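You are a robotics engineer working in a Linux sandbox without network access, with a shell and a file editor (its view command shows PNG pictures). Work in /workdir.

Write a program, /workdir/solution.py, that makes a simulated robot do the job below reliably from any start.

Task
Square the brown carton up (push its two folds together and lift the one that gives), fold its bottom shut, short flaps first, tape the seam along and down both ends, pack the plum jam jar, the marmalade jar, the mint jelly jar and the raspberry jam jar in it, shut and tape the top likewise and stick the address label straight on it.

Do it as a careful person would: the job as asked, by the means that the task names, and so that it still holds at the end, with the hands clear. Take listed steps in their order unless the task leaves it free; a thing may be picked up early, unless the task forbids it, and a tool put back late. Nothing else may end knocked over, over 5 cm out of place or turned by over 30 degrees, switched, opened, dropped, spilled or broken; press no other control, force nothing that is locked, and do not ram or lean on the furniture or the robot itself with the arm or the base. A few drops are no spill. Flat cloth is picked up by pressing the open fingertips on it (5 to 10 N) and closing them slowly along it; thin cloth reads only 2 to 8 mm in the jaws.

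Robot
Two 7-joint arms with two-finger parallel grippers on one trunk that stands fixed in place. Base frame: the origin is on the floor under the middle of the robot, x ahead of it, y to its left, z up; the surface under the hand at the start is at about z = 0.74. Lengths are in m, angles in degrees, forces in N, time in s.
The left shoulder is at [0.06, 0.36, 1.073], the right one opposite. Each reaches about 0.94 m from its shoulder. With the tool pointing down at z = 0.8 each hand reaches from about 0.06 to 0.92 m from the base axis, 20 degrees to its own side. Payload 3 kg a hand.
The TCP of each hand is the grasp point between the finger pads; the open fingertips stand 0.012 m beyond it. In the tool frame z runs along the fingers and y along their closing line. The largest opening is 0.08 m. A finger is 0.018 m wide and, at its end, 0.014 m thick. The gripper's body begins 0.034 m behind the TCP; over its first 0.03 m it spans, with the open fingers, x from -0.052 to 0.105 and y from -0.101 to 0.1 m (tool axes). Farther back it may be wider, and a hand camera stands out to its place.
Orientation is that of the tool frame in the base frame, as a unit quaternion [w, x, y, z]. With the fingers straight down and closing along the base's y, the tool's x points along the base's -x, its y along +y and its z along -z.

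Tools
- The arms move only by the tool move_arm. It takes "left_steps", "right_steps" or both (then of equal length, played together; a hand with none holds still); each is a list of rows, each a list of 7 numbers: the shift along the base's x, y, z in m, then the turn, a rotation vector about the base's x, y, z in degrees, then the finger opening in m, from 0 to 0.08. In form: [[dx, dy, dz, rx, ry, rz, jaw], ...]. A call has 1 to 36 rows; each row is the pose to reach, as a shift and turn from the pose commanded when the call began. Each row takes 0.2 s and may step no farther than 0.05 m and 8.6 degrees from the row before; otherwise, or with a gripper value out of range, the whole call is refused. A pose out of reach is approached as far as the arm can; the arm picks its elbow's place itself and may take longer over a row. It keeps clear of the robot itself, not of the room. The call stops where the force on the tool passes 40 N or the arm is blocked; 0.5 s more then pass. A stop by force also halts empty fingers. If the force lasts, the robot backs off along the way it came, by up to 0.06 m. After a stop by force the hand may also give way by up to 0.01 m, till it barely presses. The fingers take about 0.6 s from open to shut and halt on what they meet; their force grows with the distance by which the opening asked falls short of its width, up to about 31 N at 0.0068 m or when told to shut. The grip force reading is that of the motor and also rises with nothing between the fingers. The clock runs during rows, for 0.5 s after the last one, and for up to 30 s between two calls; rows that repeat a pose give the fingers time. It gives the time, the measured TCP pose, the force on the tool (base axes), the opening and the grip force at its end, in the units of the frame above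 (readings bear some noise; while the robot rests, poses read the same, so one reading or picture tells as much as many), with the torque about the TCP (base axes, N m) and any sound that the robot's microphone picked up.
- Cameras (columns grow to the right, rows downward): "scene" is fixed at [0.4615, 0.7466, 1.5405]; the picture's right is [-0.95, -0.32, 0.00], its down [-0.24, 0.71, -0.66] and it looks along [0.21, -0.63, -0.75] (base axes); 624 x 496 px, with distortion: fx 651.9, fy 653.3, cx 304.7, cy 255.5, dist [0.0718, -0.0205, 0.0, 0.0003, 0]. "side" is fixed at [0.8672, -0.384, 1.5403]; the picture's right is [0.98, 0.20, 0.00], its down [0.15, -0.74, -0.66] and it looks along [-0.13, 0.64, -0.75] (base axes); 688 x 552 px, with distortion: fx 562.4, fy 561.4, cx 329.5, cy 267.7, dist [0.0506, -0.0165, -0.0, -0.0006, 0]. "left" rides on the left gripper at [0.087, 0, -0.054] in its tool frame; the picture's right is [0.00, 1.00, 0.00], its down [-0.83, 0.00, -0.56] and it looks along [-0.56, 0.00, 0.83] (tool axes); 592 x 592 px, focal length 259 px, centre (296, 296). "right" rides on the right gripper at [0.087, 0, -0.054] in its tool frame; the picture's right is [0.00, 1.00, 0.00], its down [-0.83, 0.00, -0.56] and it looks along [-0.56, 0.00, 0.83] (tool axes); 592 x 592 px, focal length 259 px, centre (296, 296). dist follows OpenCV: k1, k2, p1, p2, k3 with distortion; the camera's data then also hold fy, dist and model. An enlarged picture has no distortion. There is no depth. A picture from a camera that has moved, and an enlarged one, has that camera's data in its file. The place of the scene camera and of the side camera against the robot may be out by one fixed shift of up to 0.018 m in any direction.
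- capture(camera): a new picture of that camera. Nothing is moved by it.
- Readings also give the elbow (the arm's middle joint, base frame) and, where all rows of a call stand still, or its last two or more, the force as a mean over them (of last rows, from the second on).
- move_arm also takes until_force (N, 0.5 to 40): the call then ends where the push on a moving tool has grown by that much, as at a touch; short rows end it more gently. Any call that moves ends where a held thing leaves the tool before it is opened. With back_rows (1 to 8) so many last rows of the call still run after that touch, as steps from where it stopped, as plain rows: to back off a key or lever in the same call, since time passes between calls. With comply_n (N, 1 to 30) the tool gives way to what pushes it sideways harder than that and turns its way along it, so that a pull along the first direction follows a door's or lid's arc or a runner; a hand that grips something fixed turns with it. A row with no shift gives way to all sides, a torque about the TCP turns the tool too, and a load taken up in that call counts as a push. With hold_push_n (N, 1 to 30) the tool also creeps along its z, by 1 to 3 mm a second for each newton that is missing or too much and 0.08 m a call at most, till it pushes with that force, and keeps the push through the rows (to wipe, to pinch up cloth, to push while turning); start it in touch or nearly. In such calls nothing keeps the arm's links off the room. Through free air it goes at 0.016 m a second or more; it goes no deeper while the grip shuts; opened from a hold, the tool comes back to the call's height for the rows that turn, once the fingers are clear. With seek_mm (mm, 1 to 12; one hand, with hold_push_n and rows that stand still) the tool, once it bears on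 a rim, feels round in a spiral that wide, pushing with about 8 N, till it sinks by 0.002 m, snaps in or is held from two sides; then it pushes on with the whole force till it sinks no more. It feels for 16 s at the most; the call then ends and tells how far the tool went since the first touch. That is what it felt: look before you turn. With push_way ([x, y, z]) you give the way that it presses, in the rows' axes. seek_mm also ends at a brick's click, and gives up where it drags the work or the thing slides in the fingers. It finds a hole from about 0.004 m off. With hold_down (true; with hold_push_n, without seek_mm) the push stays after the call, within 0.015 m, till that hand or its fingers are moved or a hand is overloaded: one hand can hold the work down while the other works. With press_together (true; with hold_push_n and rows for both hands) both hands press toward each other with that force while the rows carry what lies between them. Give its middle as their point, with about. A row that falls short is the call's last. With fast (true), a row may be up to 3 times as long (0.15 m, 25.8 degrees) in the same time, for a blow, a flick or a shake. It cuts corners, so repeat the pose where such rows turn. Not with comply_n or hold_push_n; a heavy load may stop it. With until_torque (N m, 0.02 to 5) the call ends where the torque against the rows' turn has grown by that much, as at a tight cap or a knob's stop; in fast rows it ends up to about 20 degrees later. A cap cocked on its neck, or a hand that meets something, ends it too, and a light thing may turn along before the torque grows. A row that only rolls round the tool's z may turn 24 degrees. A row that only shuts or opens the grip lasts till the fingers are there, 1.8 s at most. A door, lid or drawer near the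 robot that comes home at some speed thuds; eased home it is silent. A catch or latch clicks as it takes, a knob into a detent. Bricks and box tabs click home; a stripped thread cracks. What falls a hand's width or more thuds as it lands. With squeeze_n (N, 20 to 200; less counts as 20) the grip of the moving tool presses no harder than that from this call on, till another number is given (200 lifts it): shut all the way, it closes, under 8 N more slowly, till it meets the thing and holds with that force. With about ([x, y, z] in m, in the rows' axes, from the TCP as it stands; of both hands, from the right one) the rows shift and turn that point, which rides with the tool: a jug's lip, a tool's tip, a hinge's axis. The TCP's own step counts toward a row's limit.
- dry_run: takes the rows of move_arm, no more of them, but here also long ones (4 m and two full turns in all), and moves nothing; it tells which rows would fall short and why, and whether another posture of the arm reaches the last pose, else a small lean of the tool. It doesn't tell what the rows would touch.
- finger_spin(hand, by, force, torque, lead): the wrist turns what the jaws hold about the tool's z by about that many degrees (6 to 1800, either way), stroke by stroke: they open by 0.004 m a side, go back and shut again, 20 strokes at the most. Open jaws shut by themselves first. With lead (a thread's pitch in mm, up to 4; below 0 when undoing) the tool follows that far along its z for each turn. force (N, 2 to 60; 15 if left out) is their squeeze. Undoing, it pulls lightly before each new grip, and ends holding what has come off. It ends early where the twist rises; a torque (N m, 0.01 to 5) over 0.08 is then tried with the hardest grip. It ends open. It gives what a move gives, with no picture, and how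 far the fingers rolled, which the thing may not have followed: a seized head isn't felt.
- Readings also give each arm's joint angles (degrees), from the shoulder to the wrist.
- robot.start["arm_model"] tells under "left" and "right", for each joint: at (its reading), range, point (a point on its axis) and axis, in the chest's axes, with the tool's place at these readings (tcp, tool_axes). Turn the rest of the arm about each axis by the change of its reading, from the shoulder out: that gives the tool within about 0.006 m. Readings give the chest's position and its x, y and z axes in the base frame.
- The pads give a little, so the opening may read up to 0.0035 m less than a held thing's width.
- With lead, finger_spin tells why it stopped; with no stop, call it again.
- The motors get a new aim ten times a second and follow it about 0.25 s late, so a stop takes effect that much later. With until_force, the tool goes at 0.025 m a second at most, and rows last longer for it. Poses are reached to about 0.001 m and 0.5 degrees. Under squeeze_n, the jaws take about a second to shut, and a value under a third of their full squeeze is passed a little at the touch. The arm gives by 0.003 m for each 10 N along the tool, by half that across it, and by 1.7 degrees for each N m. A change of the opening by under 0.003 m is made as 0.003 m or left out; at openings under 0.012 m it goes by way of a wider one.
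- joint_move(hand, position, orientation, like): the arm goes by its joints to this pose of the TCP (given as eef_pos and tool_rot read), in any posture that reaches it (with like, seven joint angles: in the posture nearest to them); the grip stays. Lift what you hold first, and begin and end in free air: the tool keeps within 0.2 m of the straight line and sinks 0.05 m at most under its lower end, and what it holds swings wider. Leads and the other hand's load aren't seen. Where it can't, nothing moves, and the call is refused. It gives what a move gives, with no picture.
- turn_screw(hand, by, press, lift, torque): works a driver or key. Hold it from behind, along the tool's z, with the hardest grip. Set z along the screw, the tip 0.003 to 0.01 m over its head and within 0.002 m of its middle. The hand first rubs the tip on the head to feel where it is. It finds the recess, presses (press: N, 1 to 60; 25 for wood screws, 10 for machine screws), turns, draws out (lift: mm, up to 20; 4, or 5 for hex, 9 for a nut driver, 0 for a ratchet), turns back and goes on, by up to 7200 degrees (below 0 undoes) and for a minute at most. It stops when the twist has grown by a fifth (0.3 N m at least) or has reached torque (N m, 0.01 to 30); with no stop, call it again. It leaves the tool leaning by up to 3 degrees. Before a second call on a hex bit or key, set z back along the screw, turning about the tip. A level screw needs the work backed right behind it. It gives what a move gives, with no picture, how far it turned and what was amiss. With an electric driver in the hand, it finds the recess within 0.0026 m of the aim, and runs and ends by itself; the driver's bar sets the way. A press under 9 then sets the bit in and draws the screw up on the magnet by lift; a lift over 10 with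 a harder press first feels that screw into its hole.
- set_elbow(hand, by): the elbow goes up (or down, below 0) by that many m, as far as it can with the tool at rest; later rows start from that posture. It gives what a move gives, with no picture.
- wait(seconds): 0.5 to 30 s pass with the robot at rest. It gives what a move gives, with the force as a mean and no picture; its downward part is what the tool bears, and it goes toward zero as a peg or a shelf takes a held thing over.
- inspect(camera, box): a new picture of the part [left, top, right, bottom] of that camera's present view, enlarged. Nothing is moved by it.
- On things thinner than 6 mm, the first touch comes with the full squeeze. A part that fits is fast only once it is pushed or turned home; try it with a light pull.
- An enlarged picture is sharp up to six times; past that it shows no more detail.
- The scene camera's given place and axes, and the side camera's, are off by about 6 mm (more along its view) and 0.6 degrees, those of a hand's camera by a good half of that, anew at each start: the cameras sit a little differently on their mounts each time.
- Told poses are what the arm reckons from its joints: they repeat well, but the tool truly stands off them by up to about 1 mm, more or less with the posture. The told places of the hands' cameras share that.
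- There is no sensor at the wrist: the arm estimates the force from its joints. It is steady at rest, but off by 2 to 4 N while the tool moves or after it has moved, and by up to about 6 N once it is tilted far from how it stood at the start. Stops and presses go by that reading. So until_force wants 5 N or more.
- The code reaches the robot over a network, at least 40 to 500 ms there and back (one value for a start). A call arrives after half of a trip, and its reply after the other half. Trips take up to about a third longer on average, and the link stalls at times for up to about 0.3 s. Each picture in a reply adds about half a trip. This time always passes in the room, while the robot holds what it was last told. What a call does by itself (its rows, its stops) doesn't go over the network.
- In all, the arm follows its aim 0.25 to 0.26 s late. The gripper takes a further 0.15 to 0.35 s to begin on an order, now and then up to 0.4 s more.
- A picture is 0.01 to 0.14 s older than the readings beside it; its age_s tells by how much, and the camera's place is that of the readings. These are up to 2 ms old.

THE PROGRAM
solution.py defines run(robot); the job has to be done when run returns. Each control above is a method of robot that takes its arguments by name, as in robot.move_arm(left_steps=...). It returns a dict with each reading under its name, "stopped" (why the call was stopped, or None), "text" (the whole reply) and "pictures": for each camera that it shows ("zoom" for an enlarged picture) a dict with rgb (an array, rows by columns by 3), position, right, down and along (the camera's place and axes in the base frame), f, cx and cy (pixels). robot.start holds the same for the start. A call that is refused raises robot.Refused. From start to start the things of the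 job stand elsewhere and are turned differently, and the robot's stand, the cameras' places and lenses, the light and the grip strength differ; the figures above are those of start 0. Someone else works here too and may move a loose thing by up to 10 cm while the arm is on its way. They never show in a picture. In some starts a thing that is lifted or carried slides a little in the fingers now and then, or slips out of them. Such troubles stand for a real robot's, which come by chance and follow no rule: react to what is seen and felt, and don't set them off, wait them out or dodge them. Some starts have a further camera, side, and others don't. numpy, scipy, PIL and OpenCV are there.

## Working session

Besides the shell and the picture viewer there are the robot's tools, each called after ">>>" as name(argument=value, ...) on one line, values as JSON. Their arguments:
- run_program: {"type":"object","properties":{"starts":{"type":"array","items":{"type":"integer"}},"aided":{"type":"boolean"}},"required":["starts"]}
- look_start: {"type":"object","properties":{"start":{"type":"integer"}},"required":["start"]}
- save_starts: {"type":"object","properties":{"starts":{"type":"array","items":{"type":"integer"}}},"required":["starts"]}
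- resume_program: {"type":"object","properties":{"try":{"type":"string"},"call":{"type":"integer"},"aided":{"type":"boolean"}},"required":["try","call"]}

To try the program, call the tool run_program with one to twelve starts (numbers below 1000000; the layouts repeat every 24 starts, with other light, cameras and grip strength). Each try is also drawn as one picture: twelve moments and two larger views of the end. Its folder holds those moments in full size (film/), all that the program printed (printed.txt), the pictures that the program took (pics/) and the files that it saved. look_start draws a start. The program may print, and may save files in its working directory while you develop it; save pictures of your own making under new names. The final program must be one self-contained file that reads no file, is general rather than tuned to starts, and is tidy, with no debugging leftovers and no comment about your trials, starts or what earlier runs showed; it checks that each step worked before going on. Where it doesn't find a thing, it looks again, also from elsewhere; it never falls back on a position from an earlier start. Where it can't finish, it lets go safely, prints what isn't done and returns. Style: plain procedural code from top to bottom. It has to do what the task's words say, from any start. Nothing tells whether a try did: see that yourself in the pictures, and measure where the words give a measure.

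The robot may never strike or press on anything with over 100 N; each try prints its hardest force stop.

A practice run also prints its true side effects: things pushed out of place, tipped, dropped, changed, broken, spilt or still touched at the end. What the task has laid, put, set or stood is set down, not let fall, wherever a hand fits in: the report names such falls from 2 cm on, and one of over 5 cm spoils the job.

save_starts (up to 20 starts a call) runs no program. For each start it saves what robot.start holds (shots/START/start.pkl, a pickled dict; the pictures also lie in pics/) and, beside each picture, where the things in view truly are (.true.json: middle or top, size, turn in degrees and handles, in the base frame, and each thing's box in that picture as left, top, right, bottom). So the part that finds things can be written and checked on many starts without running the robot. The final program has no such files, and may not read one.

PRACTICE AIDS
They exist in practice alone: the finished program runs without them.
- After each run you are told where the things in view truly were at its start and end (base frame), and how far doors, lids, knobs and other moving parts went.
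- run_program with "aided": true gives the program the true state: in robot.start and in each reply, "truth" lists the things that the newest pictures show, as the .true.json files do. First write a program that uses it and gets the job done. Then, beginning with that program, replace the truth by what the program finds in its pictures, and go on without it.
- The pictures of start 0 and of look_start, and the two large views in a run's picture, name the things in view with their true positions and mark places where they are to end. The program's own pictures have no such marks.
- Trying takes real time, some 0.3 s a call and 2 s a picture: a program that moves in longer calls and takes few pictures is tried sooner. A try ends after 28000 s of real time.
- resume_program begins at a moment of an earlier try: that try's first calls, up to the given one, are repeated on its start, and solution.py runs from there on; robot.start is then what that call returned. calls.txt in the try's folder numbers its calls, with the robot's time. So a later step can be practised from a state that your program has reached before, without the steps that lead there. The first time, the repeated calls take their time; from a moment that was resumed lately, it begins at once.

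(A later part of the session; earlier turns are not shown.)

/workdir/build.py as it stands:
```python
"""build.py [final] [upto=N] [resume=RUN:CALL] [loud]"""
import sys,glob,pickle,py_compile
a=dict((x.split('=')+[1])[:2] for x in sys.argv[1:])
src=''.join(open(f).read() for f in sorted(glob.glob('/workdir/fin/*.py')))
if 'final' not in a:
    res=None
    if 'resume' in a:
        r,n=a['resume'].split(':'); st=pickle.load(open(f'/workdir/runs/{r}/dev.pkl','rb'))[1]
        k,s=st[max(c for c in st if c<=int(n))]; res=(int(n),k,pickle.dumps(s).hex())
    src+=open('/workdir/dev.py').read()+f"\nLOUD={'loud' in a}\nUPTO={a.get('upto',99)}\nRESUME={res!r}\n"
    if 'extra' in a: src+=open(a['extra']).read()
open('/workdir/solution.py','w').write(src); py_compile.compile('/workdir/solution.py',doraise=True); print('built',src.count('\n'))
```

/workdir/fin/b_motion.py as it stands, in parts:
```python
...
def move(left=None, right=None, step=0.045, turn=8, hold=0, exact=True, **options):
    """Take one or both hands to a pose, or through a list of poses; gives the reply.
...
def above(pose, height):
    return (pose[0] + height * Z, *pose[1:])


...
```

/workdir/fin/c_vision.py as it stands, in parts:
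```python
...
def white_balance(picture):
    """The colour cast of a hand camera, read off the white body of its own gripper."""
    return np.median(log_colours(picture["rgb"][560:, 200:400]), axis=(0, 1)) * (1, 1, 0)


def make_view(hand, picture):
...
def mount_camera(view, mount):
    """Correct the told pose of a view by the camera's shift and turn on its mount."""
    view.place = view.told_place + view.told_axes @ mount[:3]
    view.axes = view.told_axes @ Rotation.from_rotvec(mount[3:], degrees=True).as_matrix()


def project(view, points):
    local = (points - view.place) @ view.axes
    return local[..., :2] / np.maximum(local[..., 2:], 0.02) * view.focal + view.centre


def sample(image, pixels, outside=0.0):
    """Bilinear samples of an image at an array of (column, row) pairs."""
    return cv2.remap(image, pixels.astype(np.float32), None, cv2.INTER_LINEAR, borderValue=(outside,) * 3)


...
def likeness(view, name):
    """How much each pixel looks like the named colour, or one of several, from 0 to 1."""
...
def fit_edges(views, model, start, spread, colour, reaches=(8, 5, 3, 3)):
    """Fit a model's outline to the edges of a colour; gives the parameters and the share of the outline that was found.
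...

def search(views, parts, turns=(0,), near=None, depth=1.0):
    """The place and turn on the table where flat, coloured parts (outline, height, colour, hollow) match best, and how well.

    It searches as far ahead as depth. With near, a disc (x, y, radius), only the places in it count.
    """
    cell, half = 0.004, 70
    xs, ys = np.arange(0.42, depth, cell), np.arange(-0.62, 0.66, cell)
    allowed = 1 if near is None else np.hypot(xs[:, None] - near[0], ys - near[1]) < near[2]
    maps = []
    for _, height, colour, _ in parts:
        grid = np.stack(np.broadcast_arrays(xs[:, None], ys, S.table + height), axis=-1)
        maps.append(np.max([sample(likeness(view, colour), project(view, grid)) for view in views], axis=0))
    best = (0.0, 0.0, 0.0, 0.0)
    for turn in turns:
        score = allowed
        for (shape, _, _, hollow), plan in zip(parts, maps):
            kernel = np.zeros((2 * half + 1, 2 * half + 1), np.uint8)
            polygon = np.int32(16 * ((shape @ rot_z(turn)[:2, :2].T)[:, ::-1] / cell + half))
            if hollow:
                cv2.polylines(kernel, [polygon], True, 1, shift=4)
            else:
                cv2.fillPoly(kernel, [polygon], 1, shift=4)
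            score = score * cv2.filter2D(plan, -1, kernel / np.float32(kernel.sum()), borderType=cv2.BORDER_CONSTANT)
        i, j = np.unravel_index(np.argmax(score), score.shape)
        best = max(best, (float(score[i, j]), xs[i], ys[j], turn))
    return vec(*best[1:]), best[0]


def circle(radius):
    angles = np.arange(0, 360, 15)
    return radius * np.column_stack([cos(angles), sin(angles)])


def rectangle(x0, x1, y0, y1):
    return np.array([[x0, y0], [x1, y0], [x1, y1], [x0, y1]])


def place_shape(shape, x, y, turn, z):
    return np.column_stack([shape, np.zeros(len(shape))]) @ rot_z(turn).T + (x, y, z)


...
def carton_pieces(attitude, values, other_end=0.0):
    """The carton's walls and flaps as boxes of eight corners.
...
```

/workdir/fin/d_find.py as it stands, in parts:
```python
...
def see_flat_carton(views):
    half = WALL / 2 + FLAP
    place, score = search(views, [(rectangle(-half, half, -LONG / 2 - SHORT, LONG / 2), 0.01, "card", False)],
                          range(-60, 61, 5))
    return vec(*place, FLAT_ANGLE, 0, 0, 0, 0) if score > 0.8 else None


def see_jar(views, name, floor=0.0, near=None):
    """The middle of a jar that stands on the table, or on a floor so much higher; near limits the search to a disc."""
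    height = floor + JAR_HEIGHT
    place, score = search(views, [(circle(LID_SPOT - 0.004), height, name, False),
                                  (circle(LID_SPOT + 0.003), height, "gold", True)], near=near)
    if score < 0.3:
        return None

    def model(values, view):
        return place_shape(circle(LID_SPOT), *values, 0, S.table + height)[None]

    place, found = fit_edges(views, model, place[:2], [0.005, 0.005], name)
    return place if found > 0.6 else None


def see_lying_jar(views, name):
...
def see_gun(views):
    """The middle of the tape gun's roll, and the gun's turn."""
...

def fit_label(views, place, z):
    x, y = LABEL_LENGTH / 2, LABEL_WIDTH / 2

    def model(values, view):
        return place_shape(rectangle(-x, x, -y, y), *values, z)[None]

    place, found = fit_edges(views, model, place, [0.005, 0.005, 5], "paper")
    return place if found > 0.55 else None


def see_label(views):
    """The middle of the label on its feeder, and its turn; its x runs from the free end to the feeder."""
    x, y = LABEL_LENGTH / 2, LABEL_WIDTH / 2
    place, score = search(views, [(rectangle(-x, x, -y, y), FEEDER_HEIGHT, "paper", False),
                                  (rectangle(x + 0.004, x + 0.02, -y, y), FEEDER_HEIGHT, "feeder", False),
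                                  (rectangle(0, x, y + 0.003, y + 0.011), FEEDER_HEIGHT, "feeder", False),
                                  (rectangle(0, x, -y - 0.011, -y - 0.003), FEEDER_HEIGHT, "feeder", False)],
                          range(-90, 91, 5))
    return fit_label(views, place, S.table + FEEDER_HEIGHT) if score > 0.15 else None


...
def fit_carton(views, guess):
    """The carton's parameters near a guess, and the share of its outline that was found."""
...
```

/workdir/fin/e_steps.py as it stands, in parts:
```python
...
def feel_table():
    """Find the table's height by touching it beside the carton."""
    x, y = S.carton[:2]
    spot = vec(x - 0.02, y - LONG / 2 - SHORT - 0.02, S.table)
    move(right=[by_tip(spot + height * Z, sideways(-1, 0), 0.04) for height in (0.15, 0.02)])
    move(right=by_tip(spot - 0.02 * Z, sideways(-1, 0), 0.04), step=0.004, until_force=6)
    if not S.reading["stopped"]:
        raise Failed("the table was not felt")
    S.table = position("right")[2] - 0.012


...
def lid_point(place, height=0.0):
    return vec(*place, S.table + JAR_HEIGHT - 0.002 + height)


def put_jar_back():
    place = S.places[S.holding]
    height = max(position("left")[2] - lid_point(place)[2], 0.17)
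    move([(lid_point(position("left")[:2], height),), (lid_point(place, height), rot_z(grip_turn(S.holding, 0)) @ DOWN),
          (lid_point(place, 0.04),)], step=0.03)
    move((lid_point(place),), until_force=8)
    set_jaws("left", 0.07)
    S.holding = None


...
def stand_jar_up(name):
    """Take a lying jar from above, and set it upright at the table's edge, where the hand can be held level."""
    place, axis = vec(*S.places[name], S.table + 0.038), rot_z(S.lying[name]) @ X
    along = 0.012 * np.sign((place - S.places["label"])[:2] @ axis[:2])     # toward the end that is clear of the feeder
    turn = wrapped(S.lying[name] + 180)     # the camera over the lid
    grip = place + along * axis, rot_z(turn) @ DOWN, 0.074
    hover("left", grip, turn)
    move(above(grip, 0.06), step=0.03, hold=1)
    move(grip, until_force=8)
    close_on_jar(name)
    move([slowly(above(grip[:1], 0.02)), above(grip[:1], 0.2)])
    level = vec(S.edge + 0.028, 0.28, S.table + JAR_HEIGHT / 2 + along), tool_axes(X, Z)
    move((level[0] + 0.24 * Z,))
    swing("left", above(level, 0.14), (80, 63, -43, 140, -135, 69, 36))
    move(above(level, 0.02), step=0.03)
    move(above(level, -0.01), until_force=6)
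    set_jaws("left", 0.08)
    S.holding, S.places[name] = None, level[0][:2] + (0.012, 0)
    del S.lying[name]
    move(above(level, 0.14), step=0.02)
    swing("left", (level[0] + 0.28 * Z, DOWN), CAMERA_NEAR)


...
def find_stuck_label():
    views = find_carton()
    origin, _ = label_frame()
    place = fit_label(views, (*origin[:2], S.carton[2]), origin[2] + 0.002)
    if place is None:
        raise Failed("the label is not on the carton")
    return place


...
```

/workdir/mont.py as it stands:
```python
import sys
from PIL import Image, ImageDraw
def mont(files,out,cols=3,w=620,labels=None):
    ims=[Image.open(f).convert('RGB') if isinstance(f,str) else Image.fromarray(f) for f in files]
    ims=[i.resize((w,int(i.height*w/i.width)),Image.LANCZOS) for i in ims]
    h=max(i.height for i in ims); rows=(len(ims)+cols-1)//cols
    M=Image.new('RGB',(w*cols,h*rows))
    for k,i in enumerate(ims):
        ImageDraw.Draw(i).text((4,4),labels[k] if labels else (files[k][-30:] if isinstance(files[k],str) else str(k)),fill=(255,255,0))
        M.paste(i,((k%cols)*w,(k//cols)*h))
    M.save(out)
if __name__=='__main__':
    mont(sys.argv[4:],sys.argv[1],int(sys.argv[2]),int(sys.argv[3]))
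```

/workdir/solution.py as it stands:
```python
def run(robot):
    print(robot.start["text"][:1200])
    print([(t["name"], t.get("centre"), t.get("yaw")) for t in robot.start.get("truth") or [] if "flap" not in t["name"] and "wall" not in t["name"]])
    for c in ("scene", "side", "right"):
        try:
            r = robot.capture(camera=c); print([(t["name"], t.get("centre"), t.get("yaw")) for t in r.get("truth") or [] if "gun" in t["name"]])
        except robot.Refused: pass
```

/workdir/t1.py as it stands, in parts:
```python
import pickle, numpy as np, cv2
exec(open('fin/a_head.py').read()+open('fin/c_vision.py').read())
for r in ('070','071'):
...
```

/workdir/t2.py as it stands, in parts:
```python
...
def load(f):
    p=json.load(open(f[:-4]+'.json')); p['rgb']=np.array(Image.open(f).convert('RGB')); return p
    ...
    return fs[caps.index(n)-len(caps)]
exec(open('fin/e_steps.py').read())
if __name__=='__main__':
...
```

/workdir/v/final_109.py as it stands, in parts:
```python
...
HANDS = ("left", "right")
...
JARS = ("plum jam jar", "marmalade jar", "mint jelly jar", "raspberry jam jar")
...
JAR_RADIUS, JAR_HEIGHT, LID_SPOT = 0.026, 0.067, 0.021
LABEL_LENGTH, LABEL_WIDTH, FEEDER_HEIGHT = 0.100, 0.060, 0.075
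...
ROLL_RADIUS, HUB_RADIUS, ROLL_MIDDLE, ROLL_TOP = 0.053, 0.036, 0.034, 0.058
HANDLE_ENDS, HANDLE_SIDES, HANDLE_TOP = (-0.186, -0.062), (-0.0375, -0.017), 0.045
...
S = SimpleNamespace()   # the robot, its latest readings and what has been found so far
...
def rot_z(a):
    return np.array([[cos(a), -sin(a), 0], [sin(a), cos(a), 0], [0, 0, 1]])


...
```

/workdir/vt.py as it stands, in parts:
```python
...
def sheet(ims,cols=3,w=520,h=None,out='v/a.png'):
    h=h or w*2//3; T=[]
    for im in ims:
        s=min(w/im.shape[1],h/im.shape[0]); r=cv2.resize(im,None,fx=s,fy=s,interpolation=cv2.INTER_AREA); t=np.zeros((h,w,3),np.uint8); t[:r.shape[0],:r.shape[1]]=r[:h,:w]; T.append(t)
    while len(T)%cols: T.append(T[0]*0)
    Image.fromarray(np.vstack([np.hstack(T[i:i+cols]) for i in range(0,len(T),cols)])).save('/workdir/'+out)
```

```bash
cd /workdir && python3 - <<'E'
def sub(p,a,b):
    s=open(p).read(); assert s.count(a)==1,(p,a,s.count(a)); open(p,'w').write(s.replace(a,b))
e='fin/e_steps.py'
sub(e,"0.04), step=0.004, until_force=6)","0.04), step=0.0015, until_force=6)")
sub(e,"    move((lid_point(place),), until_force=8)","    move((lid_point(place),), step=0.002, until_force=8)")
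sub(e,"    move(above(level, -0.01), until_force=6)","    move(above(level, -0.01), step=0.002, until_force=6)")
E
python3 build.py final; python3 - <<'E'
import glob,json,os
r='/workdir/runs/109_start53'
for p in sorted(glob.glob(r+'/pics/*left.json')):
    n=int(os.path.basename(p)[:3]); j=json.load(open(p))
    if 270<n<440: print(n,[round(v,3) for v in j['position']],end='; ')
E
```

```text
built 1818
282 [0.638, 0.319, 1.125]; 287 [0.62, 0.365, 0.921]; 299 [0.639, 0.318, 1.125]; 305 [0.629, 0.481, 0.922]; 317 [0.639, 0.317, 1.126]; 323 [0.681, 0.216, 0.922]; 336 [0.639, 0.318, 1.125]; 342 [0.683, 0.338, 0.921]; 346 [0.493, 0.24, 1.155]; 349 [0.679, 0.334, 0.921]; 353 [0.493, 0.239, 1.154]; 356 [0.679, 0.333, 0.921]; 360 [0.492, 0.24, 1.154]; 363 [0.679, 0.334, 0.921]; 368 [0.492, 0.239, 1.154]; 371 [0.68, 0.334, 0.922]; 375 [0.493, 0.239, 1.155]; 381 [0.638, 0.315, 1.124]; 386 [0.679, 0.334, 0.921]; 391 [0.494, 0.24, 1.155]; 395 [0.679, 0.333, 0.921]; 399 [0.493, 0.241, 1.154]; 402 [0.679, 0.334, 0.921]; 416 [0.638, 0.318, 1.125]; 427 [0.638, 0.315, 1.124]; 
```

```bash
cd /workdir && P=runs/109_start53/pics; python3 mont.py v/a.png 3 500 $P/342_left.png $P/346_left.png $P/349_left.png $P/386_left.png $P/395_left.png $P/402_left.png; cat t13.py | head -40
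```

```text
from t2 import *
import kin
import vt; SC=[]; _s=vt.search
def sr(*a,**k):
    r=_s(*a,**k); SC.append(round(r[1],2)); return r
vt.search=sr
for run in ('104_start3','104_start12'):
    restore(run); shots=pickle.load(open(f'runs/{run}/shots.pkl','rb')); T=shots[-1][1]
    vs=[make_view('left',load(f)) for f in sorted(glob.glob(f'runs/{run}/pics/*left.png'))[-7:-4]]
    for j,n in enumerate(JARS):
        t=time.time(); r=see_lying_jar(vs,n); sc=SC[-1]
        print(run,n,T[n]['tilt'],None if r is None else ((r[:2]-T[n]['centre'][:2])*1000).round(),None if r is None else wrapped(r[2]).round(),T[n]['yaw']+90,round(sc,2),round(time.time()-t,1))
# false alarms: all four jars packed or absent
restore('086_start13'); vs=[make_view(h,load(f)) for h,f in zip(HANDS,sorted(glob.glob('runs/086_start13/pics/*t.png'))[-2:])]
for n in JARS: print(n,see_lying_jar(vs,n),SC[-1])
```

View /workdir/v/a.png

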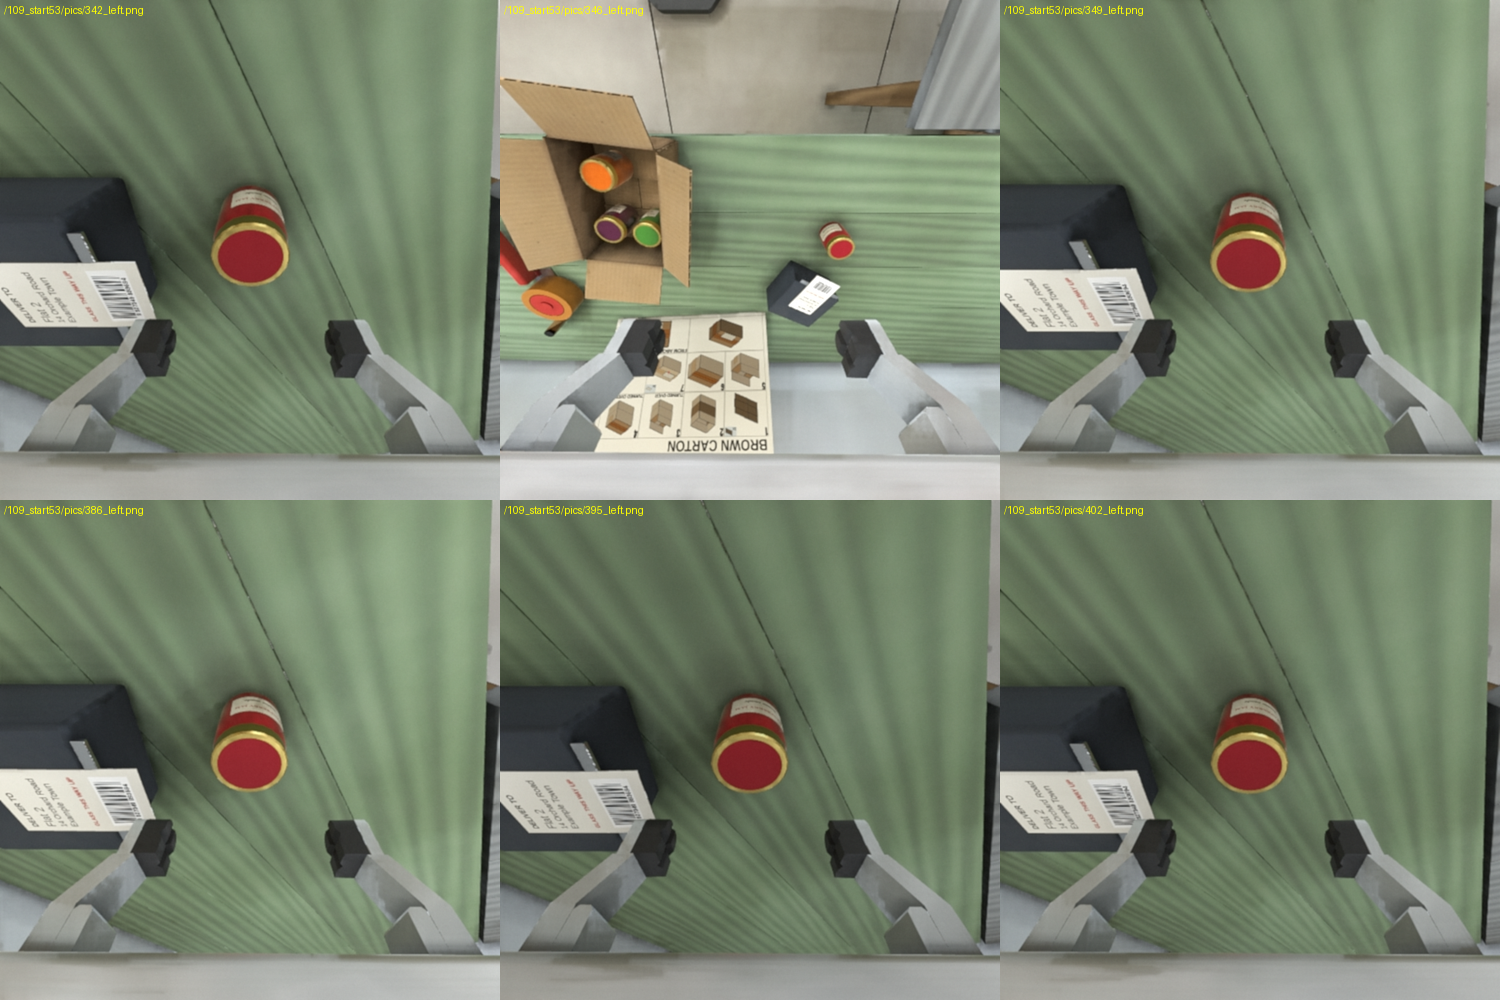

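```bash
cd /workdir && cat vt.py | head -40; cat t2.py | head -30; cat reg.py | head -50
```

```text
import pickle,numpy as np,cv2,time,json,sys
from PIL import Image
np.set_printoptions(precision=4,suppress=True,linewidth=170)
exec(open('/workdir/fin/a_head.py').read()); [exec(open(f'/workdir/fin/{n}.py').read(),globals()) for n in('b_motion','c_vision','d_find')]
def reset(start):
    P=pickle.load(open(f'/workdir/shots/{start}/start.pkl','rb'))['pictures']
    S.table=0.74; S.tint={h:white_balance(P[h]) for h in HANDS}; S.mount={h:np.zeros(6) for h in HANDS}
def draw(view,pieces,k=2,box=None,all_edges=False):
    im=cv2.resize(view.rgb.astype(np.uint8),None,fx=k,fy=k,interpolation=cv2.INTER_CUBIC)
    if pieces is not None:
        w,n,p=outline(view,pieces)
        for q in p: cv2.circle(im,tuple(np.int32(((q+0.5)*k-0.5)*16)),16,(0,0,255),-1,shift=4)
        if box=='auto' and len(p):
            a=np.maximum(p.min(0)-25,0)*k; b=(p.max(0)+25)*k; im=im[int(a[1]):int(b[1]),int(a[0]):int(b[0])]
    return im
def sheet(ims,cols=3,w=520,h=None,out='v/a.png'):
    h=h or w*2//3; T=[]
    for im in ims:
        s=min(w/im.shape[1],h/im.shape[0]); r=cv2.resize(im,None,fx=s,fy=s,interpolation=cv2.INTER_AREA); t=np.zeros((h,w,3),np.uint8); t[:r.shape[0],:r.shape[1]]=r[:h,:w]; T.append(t)
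    while len(T)%cols: T.append(T[0]*0)
    Image.fromarray(np.vstack([np.hstack(T[i:i+cols]) for i in range(0,len(T),cols)])).save('/workdir/'+out)
from vt import *
import glob
def load(f):
    p=json.load(open(f[:-4]+'.json')); p['rgb']=np.array(Image.open(f).convert('RGB')); return p
def restore(run,n=None):
    fits,states,tint=pickle.load(open(f'runs/{run}/dev.pkl','rb')); vars(S).update(states[n or max(states)][1])
def picfile(run,n):
    caps=[int(l.split()[0]) for l in open(f'runs/{run}/calls.txt') if l.split()[-1] in('capture','inspect') and l.split()[0].isdigit()]
    fs=sorted(f for f in glob.glob(f'runs/{run}/pics/*.png') if '/000_' not in f)
    return fs[caps.index(n)-len(caps)]
exec(open('fin/e_steps.py').read())
if __name__=='__main__':
    restore('072_start0'); o,f=top_frame(); ims=[]
    for name,hand,end in (('187_right','right',1),('193_left','left',-1)):
        v=make_view(hand,load(f'runs/072_start0/pics/{name}.png'))
        ys,zs=np.arange(-0.08,0.08,0.0005),np.arange(0.005,-0.1,-0.0005)
        g=np.stack(np.broadcast_arrays(end*0.103,ys,zs[:,None]),-1)@f.T+o
        ims.append(sample(v.rgb,project(v,g)).astype(np.uint8))
        c=sample(v.colours,project(v,g)); d=c[...,0]-c[...,1]
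        print((d[:,136:184].mean(1)-(d[:,40:80].mean(1)+d[:,240:280].mean(1))/2)[10::10].round(2))
    sheet(ims,2,640,420)
"""regression of see_jar / see_gun on stored runs"""
from t2 import *
import re,sys
from multiprocessing import Pool
def job(run):
    out=[]; fits,states,tint=pickle.load(open(f'runs/{run}/dev.pkl','rb'))
    caps={int(l.split()[0]) for l in open(f'runs/{run}/calls.txt') if l.split()[-1]=='capture' and l.split()[0].isdigit()}
    lastfit=-1; seen=0
    for l in open(f'runs/{run}/log.txt'):
        m=re.match(r'\[(\d+) \d+s\] (JAR|GUN|FIT) (.*)',l)
        if not m: continue
        n=int(m[1])
        if m[2]=='FIT': lastfit=n; continue
        if run=='075_start8' and n>240 or run=='074_start6' and n>315: break
        vars(S).update(states[max(k for k in states if k<=n)][1])
        ns=[n-1,n] if n-1 in caps else [n]; fs=[picfile(run,k) for k in ns]
        vs=[make_view('left' if 'left' in f else 'right',load(f)) for f in fs]
        if m[2]=='JAR':
            name=re.match(r'(.*? jar)',m[3])[1]; t=re.search(r'\(\[(.*?)\]',m[3])
            if not t: continue
            t=np.array(eval(t[1])); floor=CARTON_FLOOR if lastfit==n else 0
            near=S.carton[:2] if floor else None
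            sc=search(vs,[(circle(LID_SPOT-0.004),floor+JAR_HEIGHT,name,False),(circle(LID_SPOT+0.003),floor+JAR_HEIGHT,'gold',True)],near=near)[1]
            p=see_jar(vs,name,floor,near)
            out.append((name[:5]+(' in' if floor else ' far' if len(vs)==2 else ' near'),run,n,sc,None if p is None else np.linalg.norm(p-t[:2])*1000))
        else:
            o=re.match(r'\[(.*?)\]',m[3])
            if not o: continue
            o=np.array(o[1].split(),float); p=see_gun(vs)
            sc=search(vs,[(circle(HUB_RADIUS-0.004),ROLL_TOP,'red',False),(circle(ROLL_RADIUS-0.008),ROLL_TOP,'roll',True),(rectangle(*HANDLE_ENDS,*HANDLE_SIDES),HANDLE_TOP,'red',False)],[o[2]])[1]
            out.append(('gun'+(' far' if len(vs)==2 else ' near'),run,n,sc,None if p is None else np.linalg.norm(p[:2]-o[:2])*1000))
    return out
with Pool(2) as P: R=sum(P.map(job,[r[5:] for r in sorted(glob.glob(sys.argv[1] if len(sys.argv)>1 else 'runs/07[45]_*'))]),[])
for k in sorted({r[0] for r in R}):
    r=[x for x in R if x[0]==k]; e=[x[4] for x in r if x[4] is not None]
    print(f"{k:12s} n={len(r):3d} score min {min(x[3] for x in r):.2f} med {np.median([x[3] for x in r]):.2f} err med {np.median(e):.1f} max {max(e):.1f} miss",[(x[1][4:],x[2]) for x in r if x[4] is None])
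```

```bash
cd /workdir && cat > t14.py <<'E'
from t2 import *
r='runs/109_start53/pics/'
S.table=0.74; S.tint={h:white_balance(load(r+f'000_{h}.png')) for h in HANDS}; S.mount={h:np.zeros(6) for h in HANDS}
name='raspberry jam jar'; ims=[]
for n in (342,349,386,395,402):
    v=make_view('left',load(r+f'{n}_left.png'))
    p,sc=search([v],[(circle(LID_SPOT-0.004),JAR_HEIGHT,name,False),(circle(LID_SPOT+0.003),JAR_HEIGHT,'gold',True)])
    ring=project(v,place_shape(circle(LID_SPOT+0.0025),*p[:2],0,S.table+JAR_HEIGHT))[None]
    print(n,p,round(sc,2),search([v],[(circle(LID_SPOT-0.004),JAR_HEIGHT,name,False)])[1],sample(v.colours,project(v,vec(*p[:2],S.table+JAR_HEIGHT))[None,None]),see_jar([v],name))
print(sample(v.colours,ring)[0].round(2).T)
ims=[v.rgb[200:360,215:375].astype(np.uint8)]+[np.dstack([likeness(v,c)[200:360,215:375]*255]*3).astype(np.uint8) for c in (name,'gold')]
sheet(ims,3,400,400)
E
python3 t14.py
```

```text
342 [0.724 0.412 0.   ] 0.89 1.0 [[[ 1.1684  0.1301 -1.0912]]] [0.7247 0.4115]
349 [0.724 0.412 0.   ] 0.88 1.0 [[[ 1.1313  0.0903 -1.0704]]] [0.7246 0.4115]
386 [0.724 0.412 0.   ] 0.9 1.0 [[[ 1.1216  0.0899 -1.0448]]] [0.7247 0.4117]
395 [0.724 0.412 0.   ] 0.88 1.0 [[[ 1.1616  0.1209 -1.1001]]] [0.725  0.4115]
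402 [0.724 0.412 0.   ] 0.91 1.0 [[[ 1.1581  0.0996 -1.0908]]] [0.7249 0.4118]
[[ 0.15  0.14  0.13  0.13  0.11  0.09  0.08  0.07  0.07  0.07  0.09  0.1   0.11  0.1   0.11  0.06  0.11  0.12  0.11  0.11  0.11  0.12  0.13  0.14]
 [-0.48 -0.48 -0.44 -0.45 -0.45 -0.44 -0.44 -0.41 -0.44 -0.45 -0.48 -0.47 -0.53 -0.49 -0.52 -0.44 -0.54 -0.52 -0.53 -0.52 -0.51 -0.54 -0.52 -0.52]
 [ 0.08  0.02  0.13  0.04  0.02  0.02  0.18  0.13  0.18  0.14  0.15  0.2   0.21  0.33  0.31  0.41  0.27  0.24  0.15  0.21  0.25  0.08  0.08  0.06]]
```

View /workdir/v/a.png

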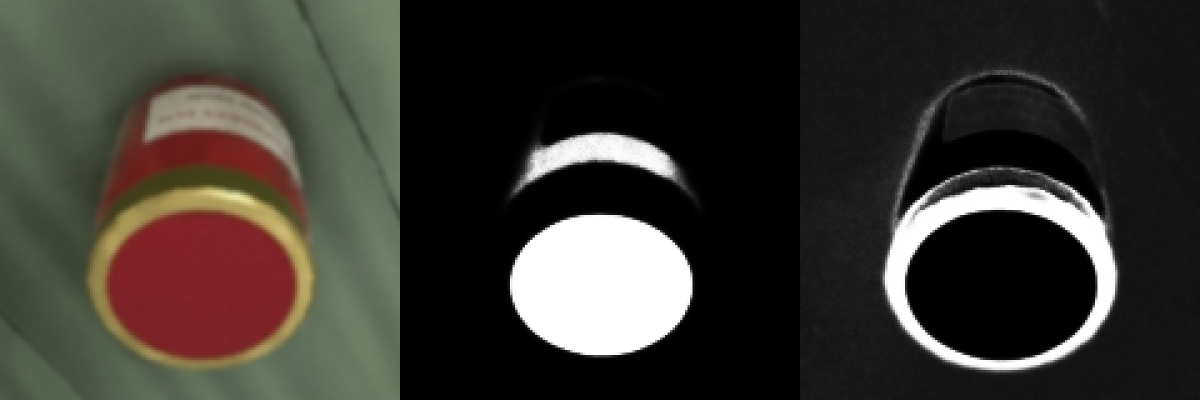

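```bash
cd /workdir && cat > t15.py <<'E'
from t2 import *
import os
r='runs/109_start53/pics/'
S.table=0.74; S.tint={h:white_balance(load(r+f'000_{h}.png')) for h in HANDS}; S.mount={h:np.zeros(6) for h in HANDS}
for p in sorted(glob.glob(r+'*.json'))[4:]:
    n=int(os.path.basename(p)[:3]); j=json.load(open(p))
    if n<135: print(os.path.basename(p)[:5],[round(v,2) for v in j['position']],end='; ')
print()
name='raspberry jam jar'
for dz in np.arange(-0.008,0.0081,0.002):
    S.mount['left']=vec(0,0,dz,0,0,0)
    v=make_view('left',load(r+'349_left.png'))
    p,sc=search([v],[(circle(LID_SPOT-0.004),JAR_HEIGHT,name,False),(circle(LID_SPOT+0.003),JAR_HEIGHT,'gold',True)])
    print(round(dz,3),round(sc,2),fit_edges([v],lambda values,view: place_shape(circle(LID_SPOT),*values,0,S.table+JAR_HEIGHT)[None],p[:2],[0.005,0.005],name))
E
python3 t15.py; grep -h "CAL" runs/0[789]*/log.txt runs/10*/log.txt | cut -c1-200 | tail -30
```

```text
005_l [0.49, 0.24, 1.15]; 006_r [0.49, -0.24, 1.15]; 008_l [0.57, 0.36, 1.13]; 009_r [0.57, -0.36, 1.13]; 013_l [0.68, 0.37, 1.12]; 014_r [0.68, -0.2, 1.12]; 025_l [0.61, 0.24, 1.12]; 026_r [0.61, -0.34, 1.12]; 033_l [0.61, 0.24, 1.13]; 034_r [0.61, -0.34, 1.12]; 037_l [0.76, 0.13, 1.06]; 038_r [0.76, -0.26, 1.06]; 040_l [0.57, 0.18, 1.04]; 041_r [0.57, -0.31, 1.04]; 044_l [0.53, 0.08, 1.09]; 045_r [0.52, -0.21, 1.09]; 050_l [0.61, 0.24, 1.13]; 051_r [0.61, -0.34, 1.12]; 072_l [0.61, 0.23, 1.12]; 073_r [0.61, -0.34, 1.12]; 096_l [0.65, 0.32, 1.12]; 097_r [0.65, -0.26, 1.12]; 106_l [0.65, 0.33, 1.12]; 107_r [0.65, -0.25, 1.12]; 119_l [0.65, 0.33, 1.13]; 120_r [0.65, -0.25, 1.12]; 132_l [0.65, 0.33, 1.12]; 133_r [0.65, -0.25, 1.12]; 
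-0.008 0.86 (array([0.7244, 0.411 ]), np.float64(0.36))
-0.006 0.91 (array([0.7245, 0.4112]), np.float64(0.46153846153846156))
-0.004 0.93 (array([0.7246, 0.4113]), np.float64(0.7307692307692307))
-0.002 0.92 (array([0.7247, 0.4114]), np.float64(1.0))
0.0 0.88 (array([0.7246, 0.4115]), np.float64(1.0))
0.002 0.83 (array([0.7246, 0.4115]), np.float64(1.0))
0.004 0.76 (array([0.7247, 0.4116]), np.float64(1.0))
0.006 0.67 (array([0.7249, 0.4117]), np.float64(0.6551724137931034))
0.008 0.59 (array([0.7249, 0.4119]), np.float64(0.5666666666666667))
[33 50s] CAL {'left': array([-0.002,  0.   ,  0.003, -0.059,  0.364,  0.38 ]), 'right': array([-0.003,  0.003,  0.002,  0.094,  0.129, -0.189])} 0.7404 0.5360000000000001
[41 53s] CAL {'left': array([-0.004,  0.   , -0.003, -0.138, -0.208,  0.113]), 'right': array([-0.003, -0.003,  0.   ,  0.145,  0.126, -0.011])} 0.74 0.5420000000000001
[33 49s] CAL {'left': array([-0.001,  0.001,  0.004, -0.077,  0.231,  0.066]), 'right': array([-0.004,  0.002,  0.004,  0.105,  0.318, -0.165])} 0.7403 0.5340000000000001
[53 85s] CAL {'left': array([-0.001, -0.002,  0.002, -0.209,  0.064, -0.208]), 'right': array([-0.002, -0.002,  0.004,  0.159, -0.039, -0.138])} 0.7404 0.5380000000000001
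[33 52s] CAL {'left': array([-0.002, -0.   ,  0.003, -0.079,  0.393,  0.37 ]), 'right': array([-0.003,  0.002,  0.002, -0.01 ,  0.15 , -0.259])} 0.7403 0.5360000000000001
[37 51s] CAL {'left': array([-0.   ,  0.001,  0.004, -0.02 ,  0.148,  0.131]), 'right': array([-0.005,  0.002,  0.004,  0.115,  0.325, -0.148])} 0.7404999999999999 0.5340000000000001
[33 59s] CAL {'left': array([ 0.001, -0.001,  0.003,  0.212, -0.026,  0.178]), 'right': array([ 0.002,  0.001, -0.003,  0.245,  0.249,  0.097])} 0.7401 0.5380000000000001
[54 83s] CAL {'left': array([-0.001, -0.002,  0.002, -0.241,  0.08 , -0.218]), 'right': array([-0.002, -0.002,  0.004,  0.11 , -0.048, -0.156])} 0.7406 0.5380000000000001
[37 59s] CAL {'left': array([ 0.008, -0.003, -0.002,  0.067, -0.134,  0.175]), 'right': array([-0.001,  0.003, -0.   , -0.203,  0.402, -0.022])} 0.7403 0.5380000000000001
[37 52s] CAL {'left': array([ 0.   ,  0.001,  0.004, -0.096, -0.106, -0.319]), 'right': array([-0.001,  0.004,  0.009,  0.105,  0.478, -0.065])} 0.7402 0.5340000000000001
[33 55s] CAL {'left': array([-0.003, -0.001, -0.002, -0.01 ,  0.537, -0.054]), 'right': array([ 0.002, -0.003,  0.006,  0.249,  0.148, -0.393])} 0.7404 0.5400000000000001
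[38 58s] CAL {'left': array([ 0.   ,  0.001,  0.001, -0.053, -0.005, -0.169]), 'right': array([ 0.002, -0.001,  0.003,  0.007,  0.443,  0.006])} 0.74 0.5380000000000001
[33 57s] CAL {'left': array([ 0.001, -0.   , -0.008,  0.083,  0.203, -0.312]), 'right': array([0.001, 0.004, 0.004, 0.015, 0.114, 0.247])} 0.7403 0.5360000000000001
[34 58s] CAL {'left': array([ 0.   , -0.001,  0.004, -0.29 ,  0.327, -0.211]), 'right': array([ 0.   , -0.001,  0.003, -0.055,  0.018, -0.136])} 0.7402 0.5360000000000001
[41 65s] CAL {'left': array([ 0.008, -0.003, -0.002,  0.103, -0.142,  0.183]), 'right': array([-0.001,  0.003, -0.   , -0.212,  0.412,  0.024])} 0.7404 0.5380000000000001
[43 79s] CAL {'left': array([-0.001, -0.003, -0.002, -0.057,  0.103, -0.169]), 'right': array([-0.001,  0.001,  0.007, -0.126, -0.039,  0.009])} 0.7404 0.5380000000000001
[37 50s] CAL {'left': array([-0.003, -0.002,  0.002, -0.143, -0.398,  0.063]), 'right': array([-0.004, -0.001, -0.004,  0.098, -0.158,  0.122])} 0.7406 0.5400000000000001
[37 52s] CAL {'left': array([ 0.001, -0.001,  0.002, -0.273, -0.098,  0.198]), 'right': array([-0.002, -0.001,  0.008, -0.013, -0.009,  0.449])} 0.7404999999999999 0.5340000000000001
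[34 52s] CAL {'left': array([ 0.002, -0.001, -0.001, -0.15 , -0.196,  0.634]), 'right': array([ 0.002, -0.004,  0.005,  0.356, -0.193,  0.062])} 0.7403 0.5400000000000001
[33 50s] CAL {'left': array([ 0.001, -0.002, -0.001,  0.12 , -0.28 ,  0.123]), 'right': array([-0.001, -0.001,  0.004,  0.169, -0.183, -0.005])} 0.7403 0.5380000000000001
```

```bash
cd /workdir && cat > t16.py <<'E'
from t2 import *
import os,sys
def calib(run):
    r=f'runs/{run}/pics/'
    S.table=0.7403; S.tint={h:white_balance(load(r+f'000_{h}.png')) for h in HANDS}; S.mount={h:np.zeros(6) for h in HANDS}
    fs=[f for f in sorted(glob.glob(r+'*t.png')) if '/000_' not in f]
    k=[i for i,f in enumerate(fs) if 'left' in f and abs(load(f)['position'][2]-1.064)<0.004][0]
    views=[make_view('left' if 'left' in f else 'right',load(f)) for f in fs[k-2:k+6]]
    S.attitude,S.other_end='lying',0
    S.carton=fit_carton(views[:2],see_flat_carton(views[:2]))[0]
    def model(values, view):
        first = 8 + 6 * HANDS.index(view.hand)
        mount_camera(view, values[first:first + 6])
        return carton_pieces("lying", values)[3:9]
    values, found = fit_edges(views, model, [*S.carton[:3], FLAT_ANGLE, 0, 0, 0, 0, *np.zeros(12)],[0.01, 0.01, 5, 0, 0, 0, 0, 0] + 2 * [0.003, 0.003, 0.003, 0.3, 0.3, 0.3],"card", (8, 5, 3, 3, 3))
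    S.mount = {"left": values[8:14], "right": values[14:]}
    return found,fs[k+6:]
if __name__=='__main__':
  for run in sorted(glob.glob('runs/109_*')+glob.glob('runs/094_*')):
    found,fs=calib(run[5:]); print(run,round(found,2),S.mount['left'][:3]*1000,S.mount['right'][:3]*1000)
    out=[]
    for f in fs:
        p=load(f)
        if 'left' in f and abs(p['position'][2]-0.921)<0.004:
            v=make_view('left',p)
            sc,pl,name=max(((s,tuple(pl),n) for n in JARS for pl,s in [search([v],[(circle(LID_SPOT-0.004),JAR_HEIGHT,n,False),(circle(LID_SPOT+0.003),JAR_HEIGHT,'gold',True)],near=(*(v.place+0.13*v.axes[:,2])[:2],0.05))]))
            a,q=fit_edges([v],lambda w,view: place_shape(circle(LID_SPOT*w[2]),*w[:2],0,S.table+JAR_HEIGHT)[None],[*pl[:2],1],[0.005,0.005,0.05],name)
            out.append(f"{name[:3]} {a[2]:.3f} {q:.2f}")
    print('   ',out[:5])
E
python3 t16.py
```

```text
runs/094_start28 0.95 [ 2.0167 -1.0724 -1.5967] [-0.7838 -0.8396  4.1115]
    ['plu 0.986 1.00', 'mar 0.999 1.00', 'min 0.988 1.00', 'min 0.993 1.00', 'ras 0.983 1.00']
runs/094_start31 0.92 [-2.3043 -0.0988 -1.2875] [1.5679 0.4631 3.216 ]
    ['plu 0.990 1.00', 'mar 1.001 1.00', 'mar 1.008 1.00', 'mar 1.005 1.00', 'min 0.991 1.00']
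runs/094_start32 0.94 [ 0.5596 -2.5324 -1.5257] [ 0.5599 -1.2492 -0.2575]
    ['plu 0.981 1.00', 'mar 0.999 1.00', 'min 0.983 1.00', 'ras 0.980 1.00']
runs/094_start38 0.93 [0.6205 1.3758 1.136 ] [-0.2856 -0.6175  3.0426]
    ['plu 0.988 1.00', 'mar 1.004 1.00', 'min 0.988 1.00', 'ras 0.986 1.00']
runs/109_start48 0.91 [0.976  1.5646 1.6042] [ 3.4872 -2.8967  5.5898]
    ['plu 0.985 1.00', 'mar 1.001 1.00', 'min 0.989 1.00', 'ras 0.985 1.00']
runs/109_start49 0.93 [ 2.5562 -5.0224  6.9569] [2.0025 2.9064 3.0333]
    ['plu 0.993 1.00', 'mar 1.007 1.00', 'min 1.001 1.00', 'ras 1.000 1.00']
runs/109_start50 0.9 [ 4.3184 -2.3441  1.4857] [ 2.6357 -0.0696 -1.745 ]
    ['plu 0.990 1.00', 'mar 1.001 1.00', 'min 0.993 1.00', 'ras 0.991 1.00']
runs/109_start51 0.94 [-1.6549 -2.7293 -3.5433] [-1.8035 -1.1797 10.351 ]
    ['plu 0.995 1.00', 'mar 1.009 1.00', 'min 1.000 1.00', 'ras 1.000 1.00']
runs/109_start53 0.91 [ 0.4479 -2.4326  4.8036] [-0.3643 -2.0165 -3.0109]
    ['plu 0.973 1.00', 'mar 0.994 1.00', 'min 0.970 1.00', 'ras 0.964 1.00', 'ras 0.961 1.00']
runs/109_start54 0.92 [-2.7965 -0.9868  2.0756] [2.7839 2.7003 3.7839]
    ['plu 0.999 1.00', 'plu 1.000 0.00', 'plu 1.000 1.00', 'mar 1.005 1.00', 'min 1.002 1.00']
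```

```bash
cd /workdir && python3 - <<'E'
def sub(p,a,b):
    s=open(p).read(); assert s.count(a)==1,(p,a,s.count(a)); open(p,'w').write(s.replace(a,b))
d='fin/d_find.py'; c='fin/c_vision.py'
sub(d,'''    if score < 0.3:
        return None

    def model(values, view):
        return place_shape(circle(LID_SPOT), *values, 0, S.table + height)[None]

    place, found = fit_edges(views, model, place[:2], [0.005, 0.005], name)
    return place if found > 0.6 else None
''','''    if score < 0.3:
        return None
    place = fit_placed(views, raised(circle(LID_SPOT), height)[None], place, 0, name)
    return None if place is None else place[:2]
''')
sub(d,'''    if score < 0.3:
        return None

    def model(values, view):
        bar = np.vstack([place_shape(handle, *values, S.table + z) for z in (HANDLE_TOP, HANDLE_TOP - 0.028)])
        return np.stack([place_shape(circle(HUB_RADIUS), *values, S.table + ROLL_TOP), np.tile(bar, (3, 1))])

    place, found = fit_edges(views, model, place, [0.005, 0.005, 3], "red")
    return place if found > 0.55 else None
''','''    if score < 0.3:
        return None
    bar = np.vstack([raised(handle, height) for height in (HANDLE_TOP, HANDLE_TOP - 0.028)] * 3)
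    return fit_placed(views, np.stack([raised(circle(HUB_RADIUS), ROLL_TOP), bar]), place, 3, "red")
''')
sub(d,'''def fit_label(views, place, z):
    x, y = LABEL_LENGTH / 2, LABEL_WIDTH / 2

    def model(values, view):
        return place_shape(rectangle(-x, x, -y, y), *values, z)[None]

    place, found = fit_edges(views, model, place, [0.005, 0.005, 5], "paper")
    return place if found > 0.55 else None
''','''def fit_label(views, place, height):
    x, y = LABEL_LENGTH / 2, LABEL_WIDTH / 2
    return fit_placed(views, raised(rectangle(-x, x, -y, y), height)[None], place, 5, "paper")
''')
sub(d,"fit_label(views, place, S.table + FEEDER_HEIGHT)","fit_label(views, place, FEEDER_HEIGHT)")
sub('fin/e_steps.py',"S.carton[2]), origin[2] + 0.002)","S.carton[2]), origin[2] + 0.002 - S.table)")
sub(c,'''def place_shape(shape, x, y, turn, z):
    return np.column_stack([shape, np.zeros(len(shape))]) @ rot_z(turn).T + (x, y, z)
''','''def raised(shape, height):
    return np.column_stack([shape, np.full(len(shape), height)])
''')
sub(c,'''def search(views, parts''','''def fit_placed(views, pieces, place, turn_spread, colour):
    """The exact place and turn of pieces that stand on the table near a place, or None if their outline is not there.

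    Their size is left a little free, as a camera's distance is less well known than its direction.
    """
    def model(values, view):
        x, y, turn, size = values
        return (pieces * (size, size, 1)) @ rot_z(turn).T + (x, y, S.table)

    values, found = fit_edges(views, model, [*place, 1], [0.005, 0.005, turn_spread, 0.02], colour)
    return values[:3] if found > 0.55 else None


def search(views, parts''')
E
grep -n place_shape fin/*.py; python3 build.py final
cat > t17.py <<'E'
"""old vs new finders on the close and far looks of final runs"""
from t16 import *
import importlib.util
sp=importlib.util.spec_from_file_location('old','v/final_109.py'); old=importlib.util.module_from_spec(sp); sp.loader.exec_module(old); old.S=S
def d(a,b): return 'xx' if a is None and b is None else 'OLDMISS' if a is None else 'NEWMISS' if b is None else f"{np.linalg.norm(a[:2]-b[:2])*1000:.1f}"+(f"/{abs(a[2]-b[2]):.1f}" if len(a)>2 else '')
for run in sorted(glob.glob('runs/109_*')+glob.glob('runs/094_*')):
    found,fs=calib(run[5:]); out=[]
    for f in fs:
        p=load(f); x,y,z=p['position']; h='left' if 'left' in f else 'right'
        if h=='right' and y<-0.15 and z<1.0 and abs(p['along'][1])<0.35:
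            v=[make_view(h,p)]; out.append('g'+d(old.see_gun(v),see_gun(v)))
        if h=='left' and x>0.64 and y>0.25 and 0.97<z<1.03:
            v=[make_view(h,p)]; out.append('L'+d(old.see_label(v),see_label(v)))
        if h=='left' and abs(z-0.921)<0.004 and len(out)<7:
            v=[make_view(h,p)]; out.append('j'+d(old.see_jar(v,JARS[3]),see_jar(v,JARS[3])))
    v=[make_view('left' if 'left' in f else 'right',load(f)) for f in [f for f in sorted(glob.glob(run+'/pics/*t.png')) if '/000_' not in f][:2]]
    S.mount={h:np.zeros(6) for h in HANDS}; [mount_camera(w,np.zeros(6)) for w in v]
    out+=['|',d(old.see_gun(v),see_gun(v)),d(old.see_label(v),see_label(v))]+[d(old.see_jar(v,n),see_jar(v,n)) for n in JARS]
    print(run[5:],*out,flush=True)
E
python3 t17.py
```

```text
built 1817
094_start28 g0.3/0.0 g0.4/0.0 jxx j0.2 jxx jxx j0.2 g0.4/0.1 g0.4/0.0 L0.7/0.0 | 0.4/0.1 0.1/0.6 0.1 0.0 0.0 0.1
094_start31 g0.2/0.1 g0.3/0.0 jxx j0.1 j0.1 jxx jxx g0.1/0.0 g0.1/0.1 L1.3/0.1 | 0.7/0.2 0.9/0.1 0.1 0.0 0.1 0.1
094_start32 g0.1/0.0 g0.2/0.0 j0.3 jxx jxx j0.3 g0.3/0.0 g0.1/0.0 L1.0/0.0 | 0.2/0.0 0.4/0.3 0.1 0.1 0.1 0.1
094_start38 g0.3/0.0 g0.1/0.0 jxx j0.2 jxx j0.2 g0.1/0.0 g0.2/0.0 L1.0/0.0 | 0.3/0.2 xx 0.0 0.0 0.0 0.1
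109_start48 g0.1/0.0 g0.2/0.0 jxx j0.3 jxx j0.2 g0.3/0.0 g0.3/0.0 L0.7/0.1 | 0.6/0.2 0.2/0.7 0.0 0.0 0.0 0.0
109_start49 g0.1/0.0 g0.0/0.0 jxx j0.0 jxx j0.0 g0.1/0.0 g0.1/0.0 L1.4/0.2 | 0.2/0.1 xx 0.0 0.1 0.0 0.0
109_start50 g0.1/0.0 g0.1/0.0 jxx jxx jxx j0.1 g0.0/0.0 g0.1/0.0 L0.6/0.0 | 0.0/0.0 1.4/0.8 0.0 0.0 0.0 0.0
109_start51 g0.2/0.0 g0.2/0.0 jxx j0.0 jxx j0.0 g0.1/0.0 g0.2/0.0 L1.1/0.1 | 0.1/0.1 0.2/0.3 0.0 0.1 0.0 0.0
109_start53 g0.2/0.0 g1.6/0.1 g1.9/0.1 jxx j0.6 jxx j0.6 g0.1/0.0 g0.2/0.0 L0.7/0.1 | 0.1/0.1 xx 0.0 0.1 0.0 0.1
109_start54 g0.2/0.0 g0.3/0.0 jxx jxx jxx j0.0 jxx g0.2/0.0 g0.3/0.0 L0.7/0.0 | 0.2/0.0 0.2/0.4 0.0 0.1 0.1 0.0
```

```bash
cd /workdir; cat > t18.py <<'E'
from t2 import *
import vt; SC=[]; _s=vt.search; _f=vt.fit_edges
def sr(*a,**k):
    r=_s(*a,**k); SC.append(round(r[1],2)); return r
def fe(*a,**k):
    r=_f(*a,**k); SC.append(('f',round(float(r[1]),2))); return r
vt.search=sr; vt.fit_edges=fe
for run in sorted(glob.glob('runs/109_*')+glob.glob('runs/094_*')+glob.glob('runs/086_*')):
    r=run+'/pics/'; S.table=0.74; S.tint={h:white_balance(load(r+f'000_{h}.png')) for h in HANDS}; S.mount={h:np.zeros(6) for h in HANDS}
    fs=[f for f in sorted(glob.glob(r+'*t.png')) if '/000_' not in f]; o=[]
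    for k in (0,2):
        v=[make_view('left' if 'left' in f else 'right',load(f)) for f in fs[k:k+2]]
        if k and abs(v[0].place[1]-0.36)>0.005: break
        SC.clear(); see_label(v); o+=['L',*SC]
        if k==0:
            SC.clear(); see_gun(v); o+=['G',*SC]; SC.clear(); see_flat_carton(v); o+=['C',*SC]; SC.clear(); [see_jar(v,n) for n in JARS]; o+=['J',min(SC[::2]),min(SC[1::2])]
    print(run[5:],*[x[1] if isinstance(x,tuple) else x for x in o],flush=True)
E
python3 t18.py
```

```text
086_start1 L 0.69 1.0 G 0.8 0.71 C 0.97 J 0.66 1.0
086_start10 L 0.88 1.0 G 0.75 0.91 C 0.99 J 0.73 1.0
086_start11 L 0.56 0.08 G 0.93 0.89 C 0.95 J 0.59 1.0 L 0.74 1.0
086_start12 L 0.47 0.03 G 0.86 0.97 C 0.97 J 0.64 1.0 L 0.72 0.97
086_start13 L 0.84 1.0 G 0.83 0.86 C 0.98 J 0.75 1.0
086_start2 L 0.55 0.97 G 0.81 0.81 C 0.98 J 0.77 1.0
094_start28 L 0.67 1.0 G 0.87 0.89 C 0.96 J 0.69 1.0
094_start31 L 0.59 0.82 G 0.99 0.87 C 0.96 J 0.69 1.0
094_start32 L 0.71 1.0 G 0.95 0.82 C 0.97 J 0.69 1.0
094_start38 L 0.49 0.0 G 0.8 0.86 C 0.96 J 0.62 1.0 L 0.64 1.0
109_start48 L 0.72 1.0 G 0.8 0.83 C 0.99 J 0.78 1.0
109_start49 L 0.55 0.17 G 0.81 0.73 C 0.99 J 0.68 1.0 L 0.74 1.0
109_start50 L 0.65 0.79 G 0.82 0.85 C 0.98 J 0.71 1.0
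109_start51 L 0.75 1.0 G 0.82 0.83 C 0.99 J 0.59 1.0
109_start53 L 0.57 0.14 G 0.68 0.89 C 0.98 J 0.73 1.0 L 0.7 1.0
109_start54 L 0.87 1.0 G 0.83 0.85 C 0.97 J 0.7 1.0
```

```bash
cd /workdir && python3 build.py final; cp solution.py v/final_112.py
```

```text
built 1817
```

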